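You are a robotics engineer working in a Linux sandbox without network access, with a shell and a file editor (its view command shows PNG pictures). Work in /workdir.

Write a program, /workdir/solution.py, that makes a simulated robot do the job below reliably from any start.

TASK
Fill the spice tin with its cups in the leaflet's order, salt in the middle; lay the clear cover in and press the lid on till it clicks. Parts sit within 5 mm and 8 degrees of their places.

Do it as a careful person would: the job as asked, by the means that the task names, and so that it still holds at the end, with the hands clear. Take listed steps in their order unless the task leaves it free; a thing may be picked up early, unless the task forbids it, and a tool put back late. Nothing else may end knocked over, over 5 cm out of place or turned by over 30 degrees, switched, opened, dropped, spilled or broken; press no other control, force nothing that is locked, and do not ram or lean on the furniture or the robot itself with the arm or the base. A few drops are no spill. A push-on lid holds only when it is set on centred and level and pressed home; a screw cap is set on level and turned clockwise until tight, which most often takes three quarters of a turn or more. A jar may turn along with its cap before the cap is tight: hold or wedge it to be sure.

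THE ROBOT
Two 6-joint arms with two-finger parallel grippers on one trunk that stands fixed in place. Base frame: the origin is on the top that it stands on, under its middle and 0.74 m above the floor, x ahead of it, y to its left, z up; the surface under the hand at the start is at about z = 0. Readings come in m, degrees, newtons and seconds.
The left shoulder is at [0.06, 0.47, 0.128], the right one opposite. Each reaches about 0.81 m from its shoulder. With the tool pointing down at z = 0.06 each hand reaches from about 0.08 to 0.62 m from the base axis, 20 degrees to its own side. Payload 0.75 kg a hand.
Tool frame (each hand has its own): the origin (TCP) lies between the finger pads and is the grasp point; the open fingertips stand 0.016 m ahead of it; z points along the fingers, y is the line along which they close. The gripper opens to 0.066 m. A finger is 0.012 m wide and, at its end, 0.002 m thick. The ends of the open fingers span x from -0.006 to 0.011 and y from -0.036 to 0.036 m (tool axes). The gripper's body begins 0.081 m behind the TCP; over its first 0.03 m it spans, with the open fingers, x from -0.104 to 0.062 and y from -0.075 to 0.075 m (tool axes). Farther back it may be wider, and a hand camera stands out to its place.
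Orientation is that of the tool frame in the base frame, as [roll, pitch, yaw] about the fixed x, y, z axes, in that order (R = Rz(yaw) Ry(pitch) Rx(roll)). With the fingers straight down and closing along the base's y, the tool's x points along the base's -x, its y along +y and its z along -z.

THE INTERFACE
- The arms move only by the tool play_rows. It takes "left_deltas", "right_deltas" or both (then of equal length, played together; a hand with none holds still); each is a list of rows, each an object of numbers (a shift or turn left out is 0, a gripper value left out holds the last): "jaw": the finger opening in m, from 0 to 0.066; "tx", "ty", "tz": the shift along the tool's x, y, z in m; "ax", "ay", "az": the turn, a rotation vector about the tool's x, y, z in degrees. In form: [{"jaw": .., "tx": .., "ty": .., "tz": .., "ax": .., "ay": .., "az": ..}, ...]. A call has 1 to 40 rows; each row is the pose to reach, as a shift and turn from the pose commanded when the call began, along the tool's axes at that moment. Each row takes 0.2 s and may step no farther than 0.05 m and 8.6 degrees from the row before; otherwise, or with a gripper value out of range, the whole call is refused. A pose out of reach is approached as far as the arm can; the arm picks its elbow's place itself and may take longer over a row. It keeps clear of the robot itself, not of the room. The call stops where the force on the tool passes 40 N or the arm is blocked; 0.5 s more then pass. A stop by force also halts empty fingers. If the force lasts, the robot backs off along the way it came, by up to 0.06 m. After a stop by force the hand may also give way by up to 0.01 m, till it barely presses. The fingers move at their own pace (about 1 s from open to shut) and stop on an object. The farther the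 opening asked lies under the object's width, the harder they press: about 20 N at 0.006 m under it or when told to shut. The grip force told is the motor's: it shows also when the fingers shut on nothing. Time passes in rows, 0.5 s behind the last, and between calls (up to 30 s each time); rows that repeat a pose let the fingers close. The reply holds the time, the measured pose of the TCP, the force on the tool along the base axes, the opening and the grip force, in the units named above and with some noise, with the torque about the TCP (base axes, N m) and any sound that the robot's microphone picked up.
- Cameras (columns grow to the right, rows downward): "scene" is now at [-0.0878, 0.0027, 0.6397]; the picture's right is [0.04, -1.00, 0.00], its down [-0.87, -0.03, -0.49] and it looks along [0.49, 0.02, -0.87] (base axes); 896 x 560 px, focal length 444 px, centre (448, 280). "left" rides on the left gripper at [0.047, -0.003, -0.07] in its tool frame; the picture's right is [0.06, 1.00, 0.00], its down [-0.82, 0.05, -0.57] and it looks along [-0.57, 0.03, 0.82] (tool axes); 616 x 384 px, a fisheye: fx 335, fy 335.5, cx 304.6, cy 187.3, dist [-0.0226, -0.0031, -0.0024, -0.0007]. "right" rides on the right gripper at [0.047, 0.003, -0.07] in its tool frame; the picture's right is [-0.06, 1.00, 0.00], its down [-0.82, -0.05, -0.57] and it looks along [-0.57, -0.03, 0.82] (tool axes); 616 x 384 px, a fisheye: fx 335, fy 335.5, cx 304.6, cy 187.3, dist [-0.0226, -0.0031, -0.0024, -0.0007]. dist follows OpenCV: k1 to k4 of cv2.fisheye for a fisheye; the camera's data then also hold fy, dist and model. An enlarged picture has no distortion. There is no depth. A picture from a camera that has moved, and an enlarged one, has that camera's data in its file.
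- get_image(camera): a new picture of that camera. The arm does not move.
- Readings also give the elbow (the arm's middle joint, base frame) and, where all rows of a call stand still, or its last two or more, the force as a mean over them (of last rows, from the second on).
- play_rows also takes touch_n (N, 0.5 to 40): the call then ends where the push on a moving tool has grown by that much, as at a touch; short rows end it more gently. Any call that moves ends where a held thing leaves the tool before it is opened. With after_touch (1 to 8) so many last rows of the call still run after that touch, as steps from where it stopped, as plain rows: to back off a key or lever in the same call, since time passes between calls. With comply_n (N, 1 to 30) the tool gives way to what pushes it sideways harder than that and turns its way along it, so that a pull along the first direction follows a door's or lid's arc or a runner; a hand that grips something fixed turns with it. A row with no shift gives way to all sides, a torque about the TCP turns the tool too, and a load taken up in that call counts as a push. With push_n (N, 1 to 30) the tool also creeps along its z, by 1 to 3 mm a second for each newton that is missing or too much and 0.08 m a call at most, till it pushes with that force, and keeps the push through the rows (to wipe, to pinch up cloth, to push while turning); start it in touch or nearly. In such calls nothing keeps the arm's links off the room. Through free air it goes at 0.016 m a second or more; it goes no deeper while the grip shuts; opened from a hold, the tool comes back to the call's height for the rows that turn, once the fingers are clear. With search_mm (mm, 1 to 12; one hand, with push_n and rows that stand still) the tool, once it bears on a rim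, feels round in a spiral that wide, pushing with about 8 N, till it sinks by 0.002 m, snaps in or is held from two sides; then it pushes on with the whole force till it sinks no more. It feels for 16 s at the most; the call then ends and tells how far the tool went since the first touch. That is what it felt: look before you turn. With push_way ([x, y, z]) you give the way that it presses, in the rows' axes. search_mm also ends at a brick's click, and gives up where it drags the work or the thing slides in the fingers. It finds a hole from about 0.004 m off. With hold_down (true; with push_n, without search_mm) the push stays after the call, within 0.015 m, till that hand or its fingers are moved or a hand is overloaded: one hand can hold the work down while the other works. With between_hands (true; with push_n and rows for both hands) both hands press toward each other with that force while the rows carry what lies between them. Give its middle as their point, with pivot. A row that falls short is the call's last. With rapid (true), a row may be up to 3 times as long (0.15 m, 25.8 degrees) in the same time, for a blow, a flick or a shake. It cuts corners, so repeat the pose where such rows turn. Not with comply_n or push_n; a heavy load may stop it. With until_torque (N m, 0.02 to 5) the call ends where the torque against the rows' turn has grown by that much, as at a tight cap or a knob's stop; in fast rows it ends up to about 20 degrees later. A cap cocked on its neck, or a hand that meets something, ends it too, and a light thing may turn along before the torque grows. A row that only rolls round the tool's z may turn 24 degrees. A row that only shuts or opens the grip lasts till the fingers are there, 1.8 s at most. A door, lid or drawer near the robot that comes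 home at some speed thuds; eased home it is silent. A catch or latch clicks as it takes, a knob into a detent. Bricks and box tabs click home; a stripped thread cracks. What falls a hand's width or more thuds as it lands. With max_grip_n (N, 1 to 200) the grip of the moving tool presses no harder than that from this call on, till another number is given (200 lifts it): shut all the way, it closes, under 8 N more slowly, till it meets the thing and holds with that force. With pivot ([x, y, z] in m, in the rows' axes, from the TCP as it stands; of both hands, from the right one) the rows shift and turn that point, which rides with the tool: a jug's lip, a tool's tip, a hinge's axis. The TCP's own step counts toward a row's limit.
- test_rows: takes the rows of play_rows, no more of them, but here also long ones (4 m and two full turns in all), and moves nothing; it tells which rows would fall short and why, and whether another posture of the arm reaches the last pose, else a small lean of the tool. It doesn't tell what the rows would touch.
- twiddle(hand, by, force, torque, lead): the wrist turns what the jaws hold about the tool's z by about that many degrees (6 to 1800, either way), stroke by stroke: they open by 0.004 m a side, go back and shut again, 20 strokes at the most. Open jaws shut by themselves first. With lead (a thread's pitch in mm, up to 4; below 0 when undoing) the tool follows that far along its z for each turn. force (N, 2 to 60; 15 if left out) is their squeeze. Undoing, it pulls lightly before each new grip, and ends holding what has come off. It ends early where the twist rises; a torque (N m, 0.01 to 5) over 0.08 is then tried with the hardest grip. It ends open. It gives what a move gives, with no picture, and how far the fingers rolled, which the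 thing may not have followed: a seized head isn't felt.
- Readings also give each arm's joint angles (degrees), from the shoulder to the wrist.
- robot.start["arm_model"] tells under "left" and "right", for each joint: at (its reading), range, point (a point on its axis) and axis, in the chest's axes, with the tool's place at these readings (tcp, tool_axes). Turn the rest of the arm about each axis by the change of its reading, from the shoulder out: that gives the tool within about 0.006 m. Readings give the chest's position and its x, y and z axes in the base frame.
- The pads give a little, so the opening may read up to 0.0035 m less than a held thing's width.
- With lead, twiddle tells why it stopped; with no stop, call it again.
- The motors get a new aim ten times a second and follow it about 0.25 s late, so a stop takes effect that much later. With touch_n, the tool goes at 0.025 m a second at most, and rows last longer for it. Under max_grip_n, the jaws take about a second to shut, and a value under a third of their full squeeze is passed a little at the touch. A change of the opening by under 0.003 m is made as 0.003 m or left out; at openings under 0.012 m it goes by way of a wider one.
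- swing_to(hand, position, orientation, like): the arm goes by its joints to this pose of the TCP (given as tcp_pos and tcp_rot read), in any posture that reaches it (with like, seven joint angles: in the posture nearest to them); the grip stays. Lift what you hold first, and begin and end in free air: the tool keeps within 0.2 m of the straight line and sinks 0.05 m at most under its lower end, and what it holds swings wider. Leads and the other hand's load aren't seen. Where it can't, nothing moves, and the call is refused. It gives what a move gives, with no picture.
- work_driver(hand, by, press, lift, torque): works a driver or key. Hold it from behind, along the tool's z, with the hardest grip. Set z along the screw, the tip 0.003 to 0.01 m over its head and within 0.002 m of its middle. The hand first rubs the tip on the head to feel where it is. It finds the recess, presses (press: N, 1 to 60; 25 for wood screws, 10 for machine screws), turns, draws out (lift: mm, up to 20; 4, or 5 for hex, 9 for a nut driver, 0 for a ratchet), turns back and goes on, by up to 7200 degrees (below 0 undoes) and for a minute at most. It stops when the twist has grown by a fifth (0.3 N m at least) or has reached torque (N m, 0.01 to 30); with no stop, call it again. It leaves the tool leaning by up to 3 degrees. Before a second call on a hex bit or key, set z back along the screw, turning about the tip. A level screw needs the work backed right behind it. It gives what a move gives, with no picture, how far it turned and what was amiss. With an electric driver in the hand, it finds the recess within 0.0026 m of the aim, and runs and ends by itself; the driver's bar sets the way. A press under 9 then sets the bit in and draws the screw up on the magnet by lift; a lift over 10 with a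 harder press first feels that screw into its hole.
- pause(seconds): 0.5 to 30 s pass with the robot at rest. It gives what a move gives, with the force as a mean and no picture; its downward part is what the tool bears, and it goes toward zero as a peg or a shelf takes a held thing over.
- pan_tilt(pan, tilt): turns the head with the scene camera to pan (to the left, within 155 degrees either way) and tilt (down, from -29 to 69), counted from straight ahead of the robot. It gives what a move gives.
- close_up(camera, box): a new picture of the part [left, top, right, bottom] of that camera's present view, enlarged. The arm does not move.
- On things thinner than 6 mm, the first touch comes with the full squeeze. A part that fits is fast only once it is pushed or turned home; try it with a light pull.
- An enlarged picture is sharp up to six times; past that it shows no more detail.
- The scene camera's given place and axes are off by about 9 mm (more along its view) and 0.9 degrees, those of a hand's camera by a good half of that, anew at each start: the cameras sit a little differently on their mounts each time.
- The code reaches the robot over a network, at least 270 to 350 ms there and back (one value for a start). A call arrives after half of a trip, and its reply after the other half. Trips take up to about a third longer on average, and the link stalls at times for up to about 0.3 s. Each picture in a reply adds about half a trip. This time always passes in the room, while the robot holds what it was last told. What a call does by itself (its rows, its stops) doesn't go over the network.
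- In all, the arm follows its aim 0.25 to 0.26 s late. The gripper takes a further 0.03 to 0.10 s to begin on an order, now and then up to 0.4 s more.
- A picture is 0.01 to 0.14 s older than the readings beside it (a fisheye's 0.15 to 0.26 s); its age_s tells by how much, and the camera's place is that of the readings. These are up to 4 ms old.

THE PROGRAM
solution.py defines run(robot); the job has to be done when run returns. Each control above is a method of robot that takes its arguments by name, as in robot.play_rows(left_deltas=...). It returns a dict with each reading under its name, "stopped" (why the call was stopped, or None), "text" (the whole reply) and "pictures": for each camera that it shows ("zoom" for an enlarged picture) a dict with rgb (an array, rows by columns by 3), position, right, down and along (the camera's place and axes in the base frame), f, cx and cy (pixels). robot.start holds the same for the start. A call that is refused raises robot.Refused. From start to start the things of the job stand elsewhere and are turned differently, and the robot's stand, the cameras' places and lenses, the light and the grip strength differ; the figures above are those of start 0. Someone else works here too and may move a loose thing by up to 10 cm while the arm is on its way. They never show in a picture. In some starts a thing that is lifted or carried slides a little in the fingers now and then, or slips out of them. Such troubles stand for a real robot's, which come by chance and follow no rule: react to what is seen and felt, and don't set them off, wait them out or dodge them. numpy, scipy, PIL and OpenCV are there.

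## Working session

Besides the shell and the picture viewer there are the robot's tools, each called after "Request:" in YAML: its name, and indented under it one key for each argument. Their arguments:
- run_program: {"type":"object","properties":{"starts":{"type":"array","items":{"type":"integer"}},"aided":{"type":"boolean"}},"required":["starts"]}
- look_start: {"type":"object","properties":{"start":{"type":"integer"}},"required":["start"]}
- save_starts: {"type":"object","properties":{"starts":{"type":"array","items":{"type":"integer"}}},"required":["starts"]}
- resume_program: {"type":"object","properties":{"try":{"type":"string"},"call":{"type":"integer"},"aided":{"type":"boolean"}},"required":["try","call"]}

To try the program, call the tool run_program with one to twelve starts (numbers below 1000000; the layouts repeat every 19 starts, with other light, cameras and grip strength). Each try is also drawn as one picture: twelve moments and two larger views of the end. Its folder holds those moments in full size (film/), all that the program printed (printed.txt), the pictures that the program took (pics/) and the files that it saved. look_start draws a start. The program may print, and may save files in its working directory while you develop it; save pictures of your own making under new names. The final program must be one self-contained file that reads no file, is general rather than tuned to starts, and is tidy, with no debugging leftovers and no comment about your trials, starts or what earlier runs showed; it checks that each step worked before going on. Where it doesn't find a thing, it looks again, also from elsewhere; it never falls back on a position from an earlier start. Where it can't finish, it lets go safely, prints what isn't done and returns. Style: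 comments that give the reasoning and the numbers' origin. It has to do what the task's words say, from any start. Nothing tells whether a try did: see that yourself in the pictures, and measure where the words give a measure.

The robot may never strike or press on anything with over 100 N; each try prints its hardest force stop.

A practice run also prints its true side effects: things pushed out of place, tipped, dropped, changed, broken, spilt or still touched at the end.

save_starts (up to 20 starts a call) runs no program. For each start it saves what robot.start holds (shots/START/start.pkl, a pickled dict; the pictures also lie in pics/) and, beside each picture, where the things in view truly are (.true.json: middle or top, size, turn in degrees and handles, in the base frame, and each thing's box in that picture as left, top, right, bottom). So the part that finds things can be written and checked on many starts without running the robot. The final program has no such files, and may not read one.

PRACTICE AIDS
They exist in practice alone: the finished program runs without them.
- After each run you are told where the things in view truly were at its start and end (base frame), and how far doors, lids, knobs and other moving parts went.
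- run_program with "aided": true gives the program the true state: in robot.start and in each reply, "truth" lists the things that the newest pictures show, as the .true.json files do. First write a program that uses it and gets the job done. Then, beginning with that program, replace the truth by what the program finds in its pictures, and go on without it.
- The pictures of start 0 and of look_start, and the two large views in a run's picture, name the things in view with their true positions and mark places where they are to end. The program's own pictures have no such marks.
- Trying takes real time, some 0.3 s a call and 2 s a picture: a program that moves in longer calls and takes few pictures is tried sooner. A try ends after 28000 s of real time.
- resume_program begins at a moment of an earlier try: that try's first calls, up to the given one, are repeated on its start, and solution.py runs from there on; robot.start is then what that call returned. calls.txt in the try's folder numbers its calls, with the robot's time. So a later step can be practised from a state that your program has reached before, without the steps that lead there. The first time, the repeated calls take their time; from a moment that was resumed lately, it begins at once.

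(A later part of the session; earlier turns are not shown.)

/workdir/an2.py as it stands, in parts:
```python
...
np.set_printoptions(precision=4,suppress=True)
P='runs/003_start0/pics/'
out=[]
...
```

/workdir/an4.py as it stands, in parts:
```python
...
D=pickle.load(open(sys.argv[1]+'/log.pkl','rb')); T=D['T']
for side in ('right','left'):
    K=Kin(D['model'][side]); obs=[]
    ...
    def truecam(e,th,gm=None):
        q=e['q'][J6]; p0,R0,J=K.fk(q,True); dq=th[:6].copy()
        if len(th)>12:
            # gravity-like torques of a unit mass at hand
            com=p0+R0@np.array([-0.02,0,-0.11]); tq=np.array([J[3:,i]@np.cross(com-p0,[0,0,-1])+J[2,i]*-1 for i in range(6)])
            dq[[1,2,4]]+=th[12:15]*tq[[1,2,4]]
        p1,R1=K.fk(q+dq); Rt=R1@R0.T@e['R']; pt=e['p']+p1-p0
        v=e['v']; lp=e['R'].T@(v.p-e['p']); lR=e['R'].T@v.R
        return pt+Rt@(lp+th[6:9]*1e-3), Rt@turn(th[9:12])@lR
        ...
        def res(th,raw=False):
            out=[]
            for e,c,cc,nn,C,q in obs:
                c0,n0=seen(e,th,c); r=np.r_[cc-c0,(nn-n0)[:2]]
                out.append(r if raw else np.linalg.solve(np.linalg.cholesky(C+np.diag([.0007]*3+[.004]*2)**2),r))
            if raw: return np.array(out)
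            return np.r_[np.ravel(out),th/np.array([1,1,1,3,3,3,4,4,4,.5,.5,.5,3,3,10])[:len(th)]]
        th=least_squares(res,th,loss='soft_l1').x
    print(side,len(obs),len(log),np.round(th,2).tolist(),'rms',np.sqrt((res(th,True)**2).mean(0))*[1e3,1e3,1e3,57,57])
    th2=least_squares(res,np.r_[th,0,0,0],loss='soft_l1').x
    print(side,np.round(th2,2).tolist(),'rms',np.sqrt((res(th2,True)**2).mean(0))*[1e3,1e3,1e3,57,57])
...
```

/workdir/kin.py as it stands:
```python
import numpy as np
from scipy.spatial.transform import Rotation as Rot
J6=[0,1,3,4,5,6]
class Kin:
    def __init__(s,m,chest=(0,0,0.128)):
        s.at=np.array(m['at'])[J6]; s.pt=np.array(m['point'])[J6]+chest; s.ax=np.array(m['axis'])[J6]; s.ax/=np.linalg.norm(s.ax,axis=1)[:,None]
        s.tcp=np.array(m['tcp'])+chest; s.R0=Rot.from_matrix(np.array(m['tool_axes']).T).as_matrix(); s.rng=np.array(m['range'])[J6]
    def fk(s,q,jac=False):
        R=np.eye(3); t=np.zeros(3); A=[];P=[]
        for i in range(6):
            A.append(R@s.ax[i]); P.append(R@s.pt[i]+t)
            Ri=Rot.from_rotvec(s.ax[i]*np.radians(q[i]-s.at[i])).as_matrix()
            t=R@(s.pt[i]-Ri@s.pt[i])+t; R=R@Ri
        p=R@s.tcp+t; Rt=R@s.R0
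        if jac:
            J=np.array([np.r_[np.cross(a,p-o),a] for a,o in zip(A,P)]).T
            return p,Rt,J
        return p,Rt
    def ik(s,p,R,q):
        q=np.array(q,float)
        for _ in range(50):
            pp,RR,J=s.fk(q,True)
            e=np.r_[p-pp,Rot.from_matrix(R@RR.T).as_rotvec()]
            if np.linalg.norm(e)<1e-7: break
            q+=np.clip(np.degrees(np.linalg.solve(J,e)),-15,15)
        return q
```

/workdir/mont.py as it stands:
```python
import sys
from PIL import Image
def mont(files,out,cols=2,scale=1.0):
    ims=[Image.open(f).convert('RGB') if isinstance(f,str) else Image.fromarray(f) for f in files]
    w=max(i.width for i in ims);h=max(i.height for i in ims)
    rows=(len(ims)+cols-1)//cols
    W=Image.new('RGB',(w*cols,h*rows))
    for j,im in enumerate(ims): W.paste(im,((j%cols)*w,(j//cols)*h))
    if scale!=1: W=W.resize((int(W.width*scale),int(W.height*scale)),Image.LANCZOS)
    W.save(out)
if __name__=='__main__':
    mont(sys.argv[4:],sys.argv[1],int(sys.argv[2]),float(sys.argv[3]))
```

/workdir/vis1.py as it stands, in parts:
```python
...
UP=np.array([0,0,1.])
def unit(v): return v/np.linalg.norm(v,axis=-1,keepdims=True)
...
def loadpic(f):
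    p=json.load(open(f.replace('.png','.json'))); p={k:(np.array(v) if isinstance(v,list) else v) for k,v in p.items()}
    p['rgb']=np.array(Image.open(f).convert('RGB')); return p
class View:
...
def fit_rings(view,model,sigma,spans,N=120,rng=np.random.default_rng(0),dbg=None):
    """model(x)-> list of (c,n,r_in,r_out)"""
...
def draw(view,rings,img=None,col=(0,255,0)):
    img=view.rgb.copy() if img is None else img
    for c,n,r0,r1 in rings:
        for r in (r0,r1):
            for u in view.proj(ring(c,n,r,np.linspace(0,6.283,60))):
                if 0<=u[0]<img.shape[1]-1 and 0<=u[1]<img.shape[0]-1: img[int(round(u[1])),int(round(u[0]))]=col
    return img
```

View /workdir/pics/a.png

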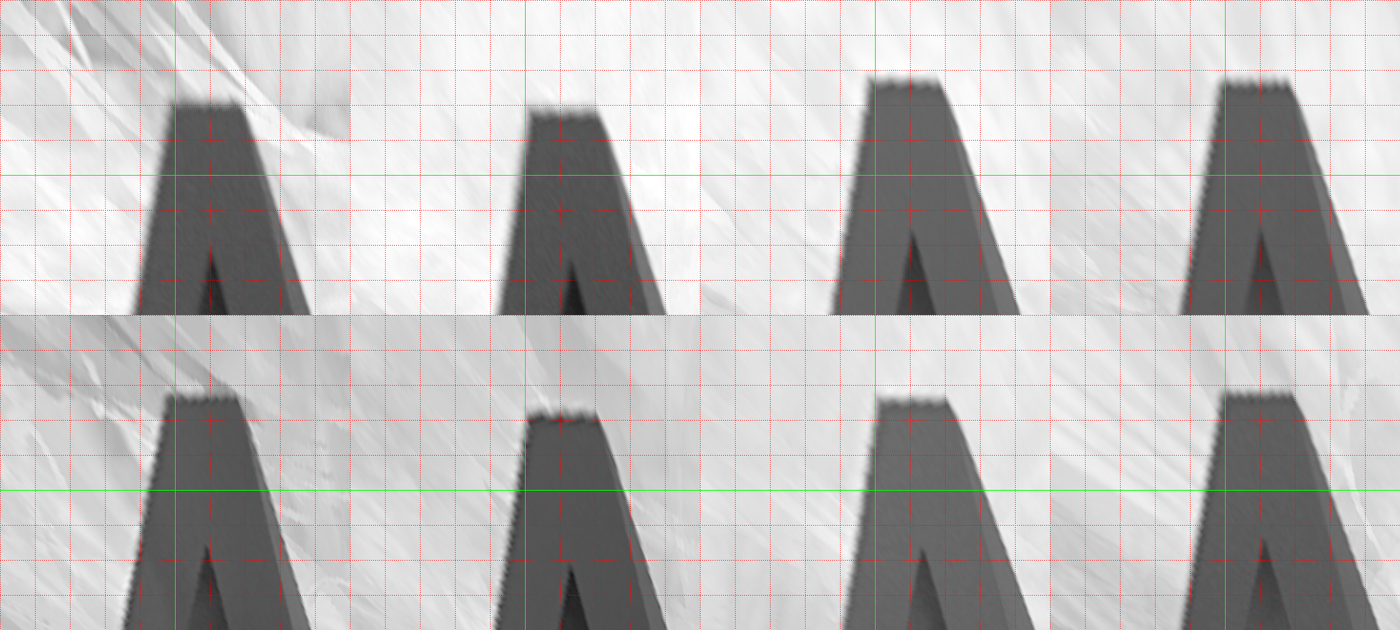

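```bash
cd /workdir; cat > an7.py <<'EOF'
exec(open('an4.py').read().replace("for side in ('right','left'):","for side in ('right',):"))
from mont import mont
ims=[]
for k in (0,8,10,17,20,15):
    e,c,cc,nn,C,q=obs[k]; rr=(0.0889,0.0915) if 'tin' in e['tag'] else (0.027,0.0285)
    ims.append(draw(e['v'],[(cc,nn,*rr)]))
mont(ims,'pics/a.png',3,1)
EOF
python3 an7.py runs/007_start9
```

```text
right 26 26 [0.08, -0.67, 1.09, 1.04, -1.89, 2.59, -1.0, -0.79, -3.7, 0.16, -0.47, 0.06] rms [0.7 1.9 1.8 1.2 1.3]
right [0.07, -0.91, 1.45, 1.05, -2.14, 2.49, -1.25, -0.78, -4.85, 0.16, -0.35, 0.06, 0.55, -0.37, -3.25] rms [0.7 2.  1.7 1.2 1.3]
```

View /workdir/pics/a.png

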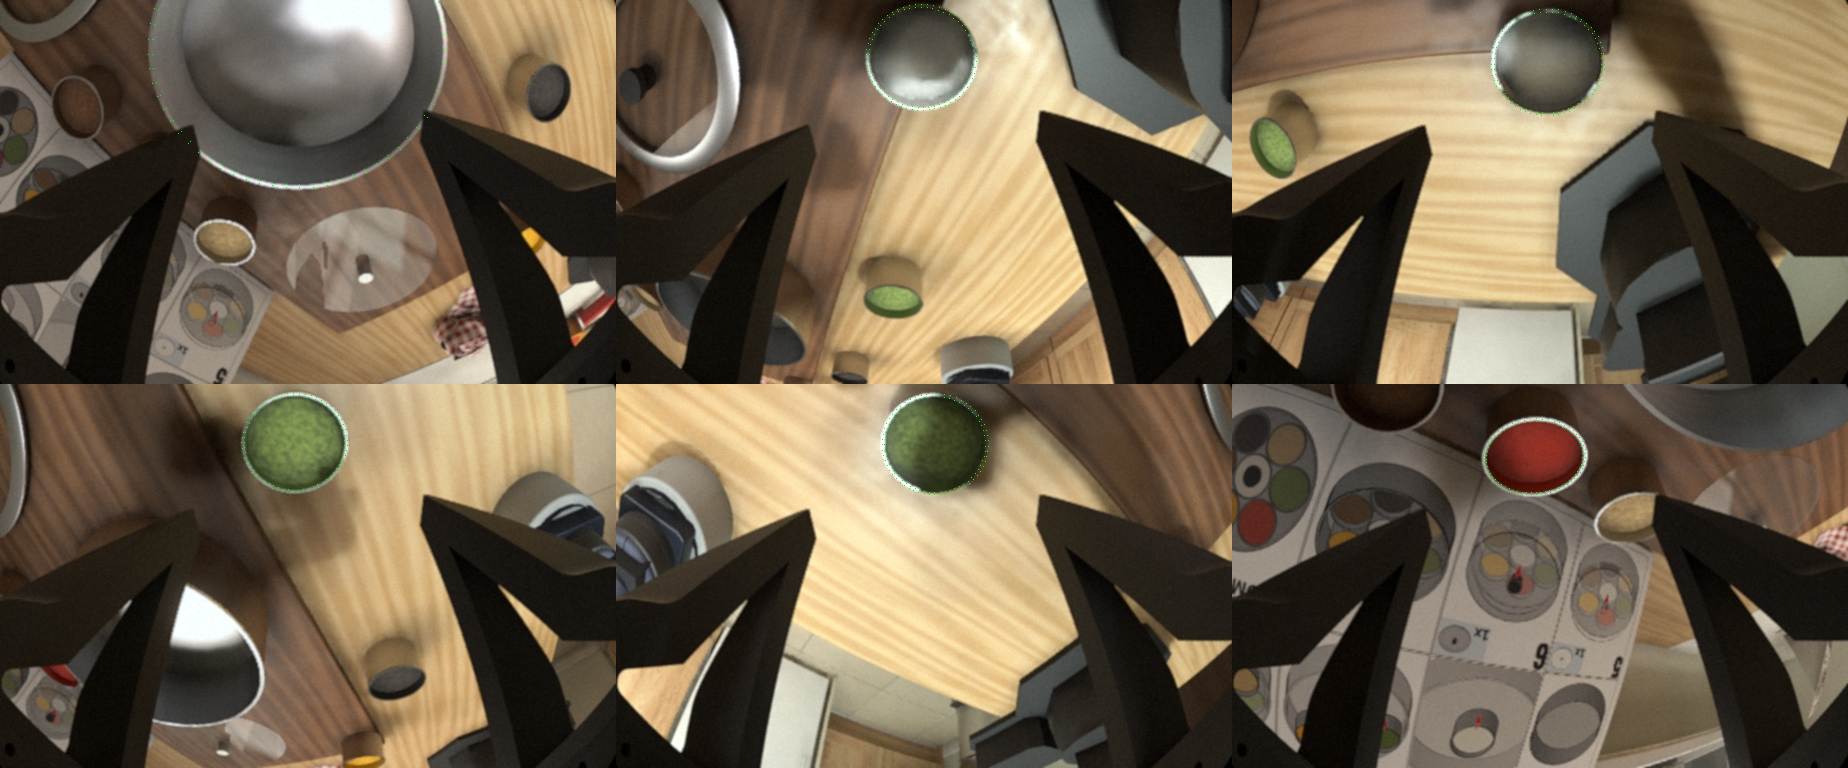

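```bash
cd /workdir; cat > an8.py <<'EOF'
src=open('an4.py').read()
src=src[:src.index("    th2=least")]
src=src.replace("        if len(th)>12:","        if False:").replace("pt=e['p']+p1-p0","pt=e['p']+p1-p0+(extra(q,th[12:],e,J) if len(th)>12 else 0)").replace("np.array([1,1,1,3,3,3,4,4,4,.5,.5,.5,3,3,10])","np.array([1,1,1,3,3,3,4,4,4,.5,.5,.5,5,5,5,5,5,5])")
src+='''
    for name,ex,n in [('base',lambda q,t,e,J:t*1e-3,3),('gain',lambda q,t,e,J:J[:3,:3]@(t*1e-2*np.radians(q[:3]-[50,0,90])),3)]:
        extra=ex
        th2=least_squares(res,np.r_[th,np.zeros(n)],loss='soft_l1').x
        print(name,np.round(th2,2).tolist(),'rms',np.sqrt((res(th2,True)**2).mean(0))*[1e3,1e3,1e3,57,57])
    print([[t['centre'] for t in e['truth'] if t['name']==e['tag']] for e in log if 'oreg' in e['tag']][:3])
'''
exec(src)
EOF
python3 an8.py runs/007_start9;  python3 an8.py runs/007_start17
```

```text
right 26 26 [0.08, -0.67, 1.09, 1.04, -1.89, 2.59, -1.0, -0.79, -3.7, 0.16, -0.47, 0.06] rms [0.7 1.9 1.8 1.2 1.3]
base [-0.24, -0.46, 0.23, 0.57, -1.59, 3.38, -1.56, -1.13, -3.55, 0.08, -0.28, 0.08, -5.62, 0.12, -3.11] rms [0.7 0.7 1.8 1.2 1.3]
gain [-0.0, -1.11, 1.47, 1.08, -2.1, 2.37, -1.48, -0.84, -3.16, 0.14, -0.32, 0.06, 0.51, 0.65, -0.39] rms [0.8 1.8 1.5 1.2 1.4]
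[[[0.161, -0.137, 0.019]], [[0.161, -0.137, 0.019]], [[0.161, -0.137, 0.019]]]
left 20 20 [-0.04, 0.16, -0.12, 0.59, 0.09, -1.53, 0.54, 1.1, -2.7, 0.01, -0.18, 0.03] rms [0.4 0.3 0.7 0.9 1. ]
base [-0.08, 0.23, -0.37, 0.48, 0.23, -1.41, 0.47, 1.21, -2.43, 0.06, -0.16, 0.02, -1.15, 0.33, -0.49] rms [0.3 0.4 0.7 0.9 1. ]
gain [-0.07, 0.12, -0.13, 0.57, 0.1, -1.51, 0.5, 1.07, -2.54, 0.01, -0.15, 0.02, 0.35, 0.13, 0.02] rms [0.3 0.3 0.7 0.9 1. ]
[]
right 26 26 [0.9, 0.43, 0.13, -2.16, -0.87, -2.16, -2.67, 1.06, -3.9, -0.53, -0.97, -0.07] rms [0.5 0.5 0.9 0.5 0.8]
base [0.82, 0.44, 0.09, -2.39, -0.82, -1.78, -2.7, 0.72, -3.39, -0.62, -0.96, -0.05, -1.6, 1.03, 0.36] rms [0.3 0.4 0.9 0.5 0.7]
gain [0.93, 0.4, 0.12, -2.17, -0.84, -2.1, -2.7, 1.05, -3.73, -0.53, -0.96, -0.07, -0.18, 0.07, 0.02] rms [0.4 0.5 0.9 0.5 0.8]
[[[0.165, -0.095, 0.019]], [[0.165, -0.095, 0.019]], [[0.165, -0.095, 0.019]]]
left 20 20 [-1.54, -0.53, 0.06, 4.39, 0.58, -1.17, 2.85, 0.19, 4.54, 0.18, -0.71, 0.02] rms [0.4 0.3 1.1 0.4 0.8]
base [-1.29, -0.17, -0.32, 4.58, 0.39, -1.46, 2.3, -0.01, 3.48, 0.13, -0.52, 0.04, 1.55, 3.75, -0.36] rms [0.2 0.2 0.9 0.4 0.7]
gain [-1.56, -0.81, 0.15, 4.37, 0.58, -1.2, 2.37, 0.25, 5.21, 0.21, -0.53, 0.02, 0.14, 0.79, 0.01] rms [0.4 0.2 0.8 0.4 0.7]
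[]
```

```bash
cd /workdir; P=runs/009_start1/pics; ls $P | grep png | tr '\n' ' '; python3 mont.py pics/a.png 3 0.66 $P/005_scene.png $P/*_zoom.png
```

```text
000_left.png 000_right.png 000_scene.png 005_scene.png 006_zoom.png 007_zoom.png 008_zoom.png 009_zoom.png 010_zoom.png 
```

View /workdir/pics/a.png

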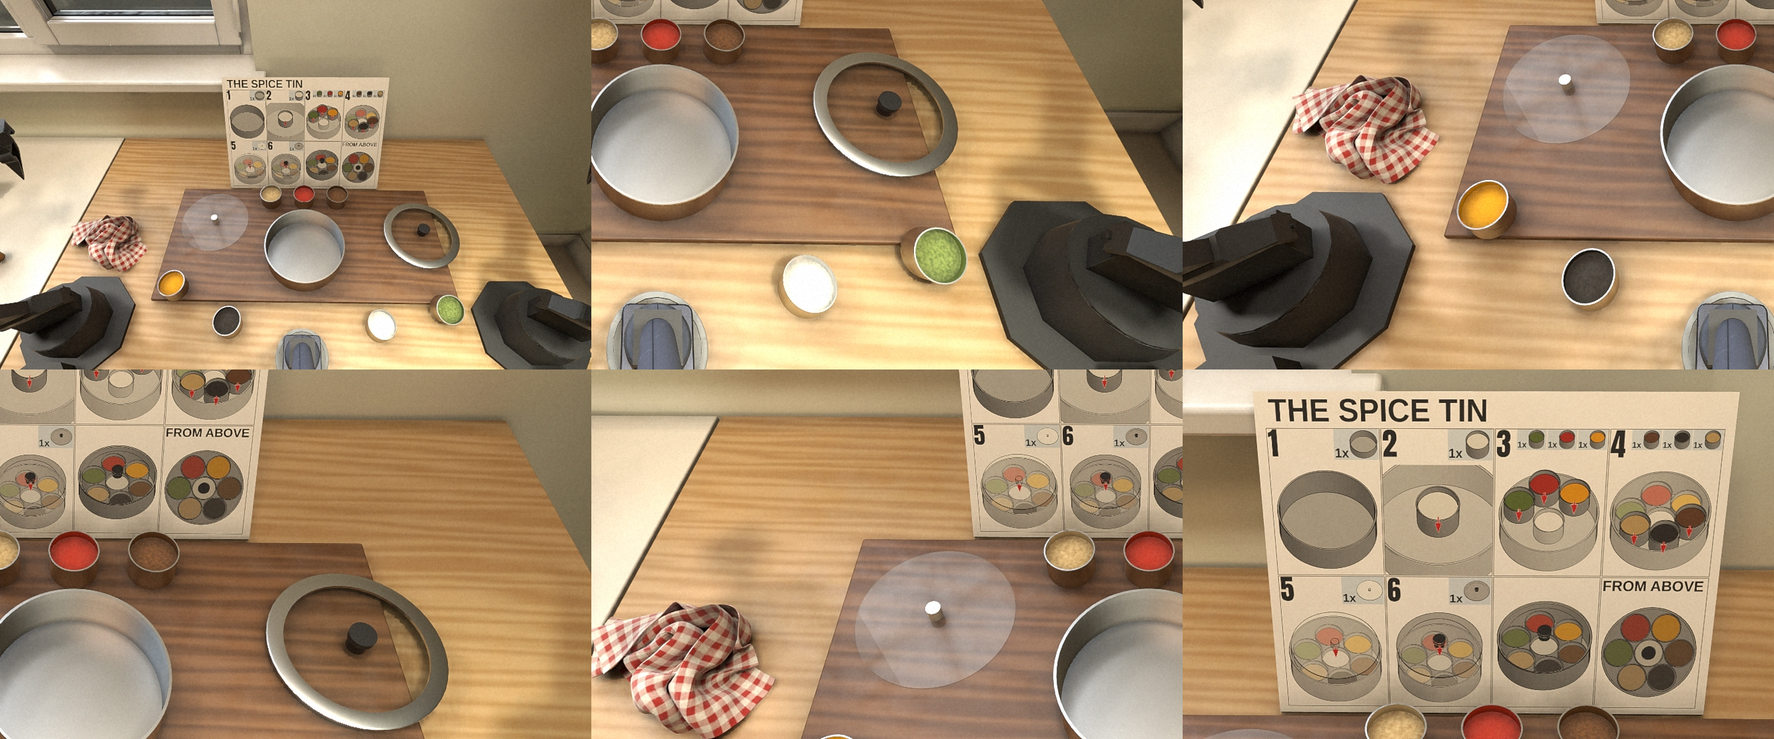

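```bash
cd /workdir; cat > an9.py <<'EOF'
from vis1 import *
from mont import mont
np.set_printoptions(precision=4,suppress=True,linewidth=200)
P='runs/003_start0/pics/'
v=View(loadpic(P+'011_zoom.png')); c0=np.array([0.32,-0.005,0.074])
m=lambda x:[(c0+x[:3],unit(UP+np.r_[x[3:5],0]),0.0889,0.0915)]
x,per,C=fit_rings(v,m,[.01]*3+[.02,.02],[40,15,6,3,2]); c,n=m(x)[0][:2]; print(c,n,per.mean())
Rc=Rot.align_vectors([UP],[n])[0].as_matrix()
def fix(f):
    v=View(loadpic(P+f)); v.p=c0+Rc@(v.p-c); v.R=Rc@v.R; return v
def edgefit(v,c,r,z,span=8,freer=True):
    m=lambda x:[(np.r_[c[:2]+x[:2],z],UP,r+x[2],r+x[2]+1e-6)]
    x,per,C=fit_rings(v,m,[.004,.004,.003],[span,4,2]); print('  ',m(x)[0][0],'r',round(r+x[2],4),'q',round(per.mean(),2)); return m(x)
v=fix('013_zoom.png'); c=np.array([0.413,-0.237]); R=[]
for r,z in [(0.091,0.020),(0.072,0.020),(0.013,0.046)]: R+=edgefit(v,c,r,z,12)
a=draw(v,R)[100:460,240:660]
v=fix('012_zoom.png'); c=np.array([0.429,0.279]); R=[]
for r,z in [(0.0865,0.015),(0.007,0.030)]: R+=edgefit(v,c,r,z,12)
b=draw(v,R)[100:460,250:670]
mont([a,b],'pics/a.png',2,2)
# leaflet: big circle of the last panel
v=fix('010_zoom.png')
def ray(v,u): return unit(v.R@np.r_[(np.array(u)-v.c)/v.f,1])
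for u in [(736,1054-560),(20,1050-560)]:
    d=ray(v,u); print('foot',v.p+d*(0-v.p[2])/d[2])
d=ray(v,(555,290)); n0=np.array([-np.cos(.35),0,np.sin(.35)]); t=(np.array([.5285,0,0])-v.p)@n0/(d@n0); cl=v.p+t*d
m=lambda x:[(cl+np.r_[0,x[:2]]+[x[1]*.364,0,0],unit(n0+np.r_[0,x[2:4]]),.044+x[4],.044+x[4]+1e-6)]
x,per,C=fit_rings(v,m,[.004,.004,.1,.1,.003],[20,8,4,2]); print(m(x),per.mean())
EOF
python3 an9.py
```

```text
[ 0.3357 -0.0072  0.0697] [-0.0165  0.0005  0.9999] 1.2218769503506275
   [ 0.4118 -0.2408  0.02  ] r 0.0923 q 1.15
   [ 0.4127 -0.2414  0.02  ] r 0.0748 q 1.19
   [ 0.4106 -0.2404  0.046 ] r 0.014 q 1.16Traceback (most recent call last):
  File "/workdir/an9.py", line 17, in <module>
    v=fix('012_zoom.png'); c=np.array([0.429,0.279]); R=[]
  File "/workdir/an9.py", line 10, in fix
    v=View(loadpic(P+f)); v.p=c0+Rc@(v.p-c); v.R=Rc@v.R; return v
                                     ~~~^~
ValueError: operands could not be broadcast together with shapes (3,) (2,) 
```

View /workdir/pics/a.png

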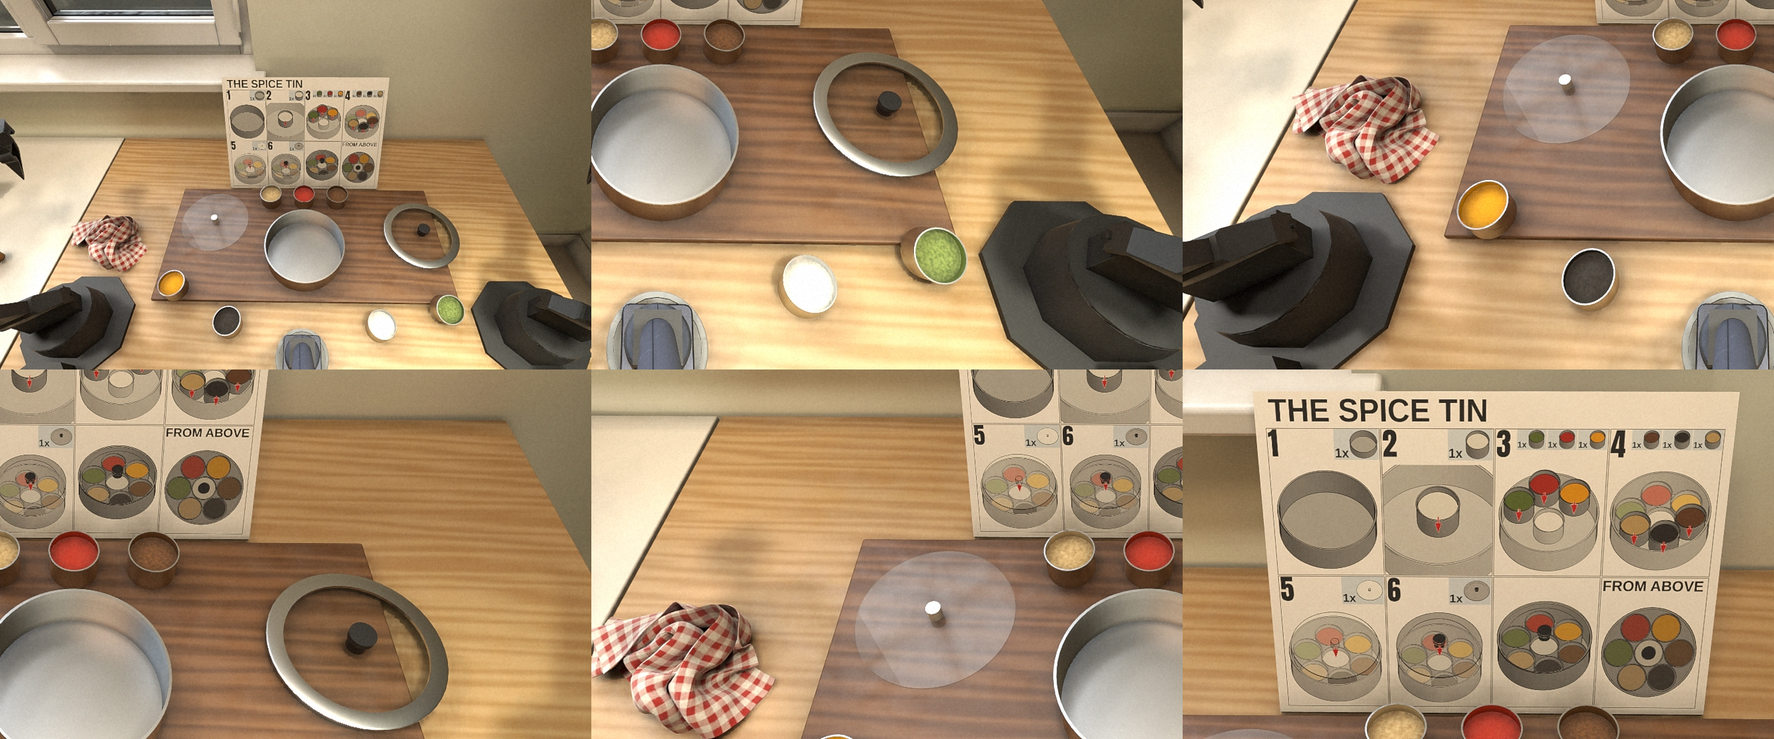

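```bash
cd /workdir && ls && cat lib0.py kin.py
```

```text
an1.py
an2.py
an3.py
an4.py
an5.py
an6.py
an7.py
an8.py
an9.py
kin.py
lib0.py
mont.py
pics
runs
shots
solution.py
start0
vis0.py
vis1.py
import numpy as np, pickle
from scipy.spatial.transform import Rotation as Rot
np.set_printoptions(precision=4,suppress=True,linewidth=200)
def rpy(a): return Rot.from_euler('xyz',a,degrees=True).as_matrix()
def torpy(R): return [float(v) for v in Rot.from_matrix(R).as_euler('xyz',degrees=True)]
def rv(R): return Rot.from_matrix(R).as_rotvec(degrees=True)
def fromrv(v): return Rot.from_rotvec(v,degrees=True).as_matrix()
def down(yaw,lean=0):
    # yaw: direction the camera looks toward (tool -x); lean: fingers point that way
    return fromrv([0,0,yaw])@rpy([180,0,180])@fromrv([0,-lean,0])
class Arm:
    def __init__(s,robot,side,log):
        s.robot=robot; s.side=side; s.log=log; s.take(robot.start); s.cp=s.p.copy(); s.cR=s.R.copy()
    def take(s,r):
        s.r=r; s.p=np.array(r[s.side+'_tcp_pos']); s.R=rpy(r[s.side+'_tcp_rot']); s.q=np.array(r[s.side+'_joint angles']); s.F=np.array(r[s.side+'_ft_force'])
    def swing(s,p,R):
        r=s.robot.swing_to(hand=s.side,position=[float(v) for v in p],orientation=torpy(R)); s.take(r); s.cp=np.array(p,float); s.cR=R.copy(); return r
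    def rows(s,poses,jaw=None,**kw):
        rows=[]
        for p,R in poses:
            d=s.cR.T@(np.array(p)-s.cp); a=rv(s.cR.T@R)
            row=dict(zip(['tx','ty','tz','ax','ay','az'],[float(v) for v in (*d,*a)]))
            if jaw is not None: row['jaw']=jaw
            rows.append(row)
        r=s.robot.play_rows(**{s.side+'_deltas':rows},**kw); s.take(r); s.cp=np.array(poses[-1][0],float); s.cR=poses[-1][1].copy(); return r
    def line(s,p,R=None,step=0.03,astep=8,hold=0,**kw):
        p=np.array(p,float); R=s.cR if R is None else R
        a=rv(s.cR.T@R); n=int(max(1,np.ceil(np.linalg.norm(p-s.cp)/step),np.ceil(np.linalg.norm(a)/astep)))
        return s.rows([(s.cp+(p-s.cp)*k/n,s.cR@fromrv(a*k/n)) for k in range(1,n+1)]+[(p,R)]*hold,**kw)
    def show(s,tag=''):
        print(tag,'t',s.r['t'],'cmd',s.cp,'err mm',np.round((s.p-s.cp)*1000,1),'deg',np.round(rv(s.R@s.cR.T),1),'q',s.q,'F',s.F,'op',s.r[s.side+'_opening'],s.r['stopped'],list(s.r['pictures']))
    def snap(s,tag=''):
        r=s.robot.get_image(camera=s.side)
        pic=r['pictures'][s.side]
        s.log.append(dict(tag=tag,side=s.side,p=s.p,R=s.R,q=s.q,cp=s.cp,cR=s.cR,F=s.F,pic=pic,truth=r.get('truth')))
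        return pic
import numpy as np
from scipy.spatial.transform import Rotation as Rot
J6=[0,1,3,4,5,6]
class Kin:
    def __init__(s,m,chest=(0,0,0.128)):
        s.at=np.array(m['at'])[J6]; s.pt=np.array(m['point'])[J6]+chest; s.ax=np.array(m['axis'])[J6]; s.ax/=np.linalg.norm(s.ax,axis=1)[:,None]
        s.tcp=np.array(m['tcp'])+chest; s.R0=Rot.from_matrix(np.array(m['tool_axes']).T).as_matrix(); s.rng=np.array(m['range'])[J6]
    def fk(s,q,jac=False):
        R=np.eye(3); t=np.zeros(3); A=[];P=[]
        for i in range(6):
            A.append(R@s.ax[i]); P.append(R@s.pt[i]+t)
            Ri=Rot.from_rotvec(s.ax[i]*np.radians(q[i]-s.at[i])).as_matrix()
            t=R@(s.pt[i]-Ri@s.pt[i])+t; R=R@Ri
        p=R@s.tcp+t; Rt=R@s.R0
        if jac:
            J=np.array([np.r_[np.cross(a,p-o),a] for a,o in zip(A,P)]).T
            return p,Rt,J
        return p,Rt
    def ik(s,p,R,q):
        q=np.array(q,float)
        for _ in range(50):
            pp,RR,J=s.fk(q,True)
            e=np.r_[p-pp,Rot.from_matrix(R@RR.T).as_rotvec()]
            if np.linalg.norm(e)<1e-7: break
            q+=np.clip(np.degrees(np.linalg.solve(J,e)),-15,15)
        return q
```

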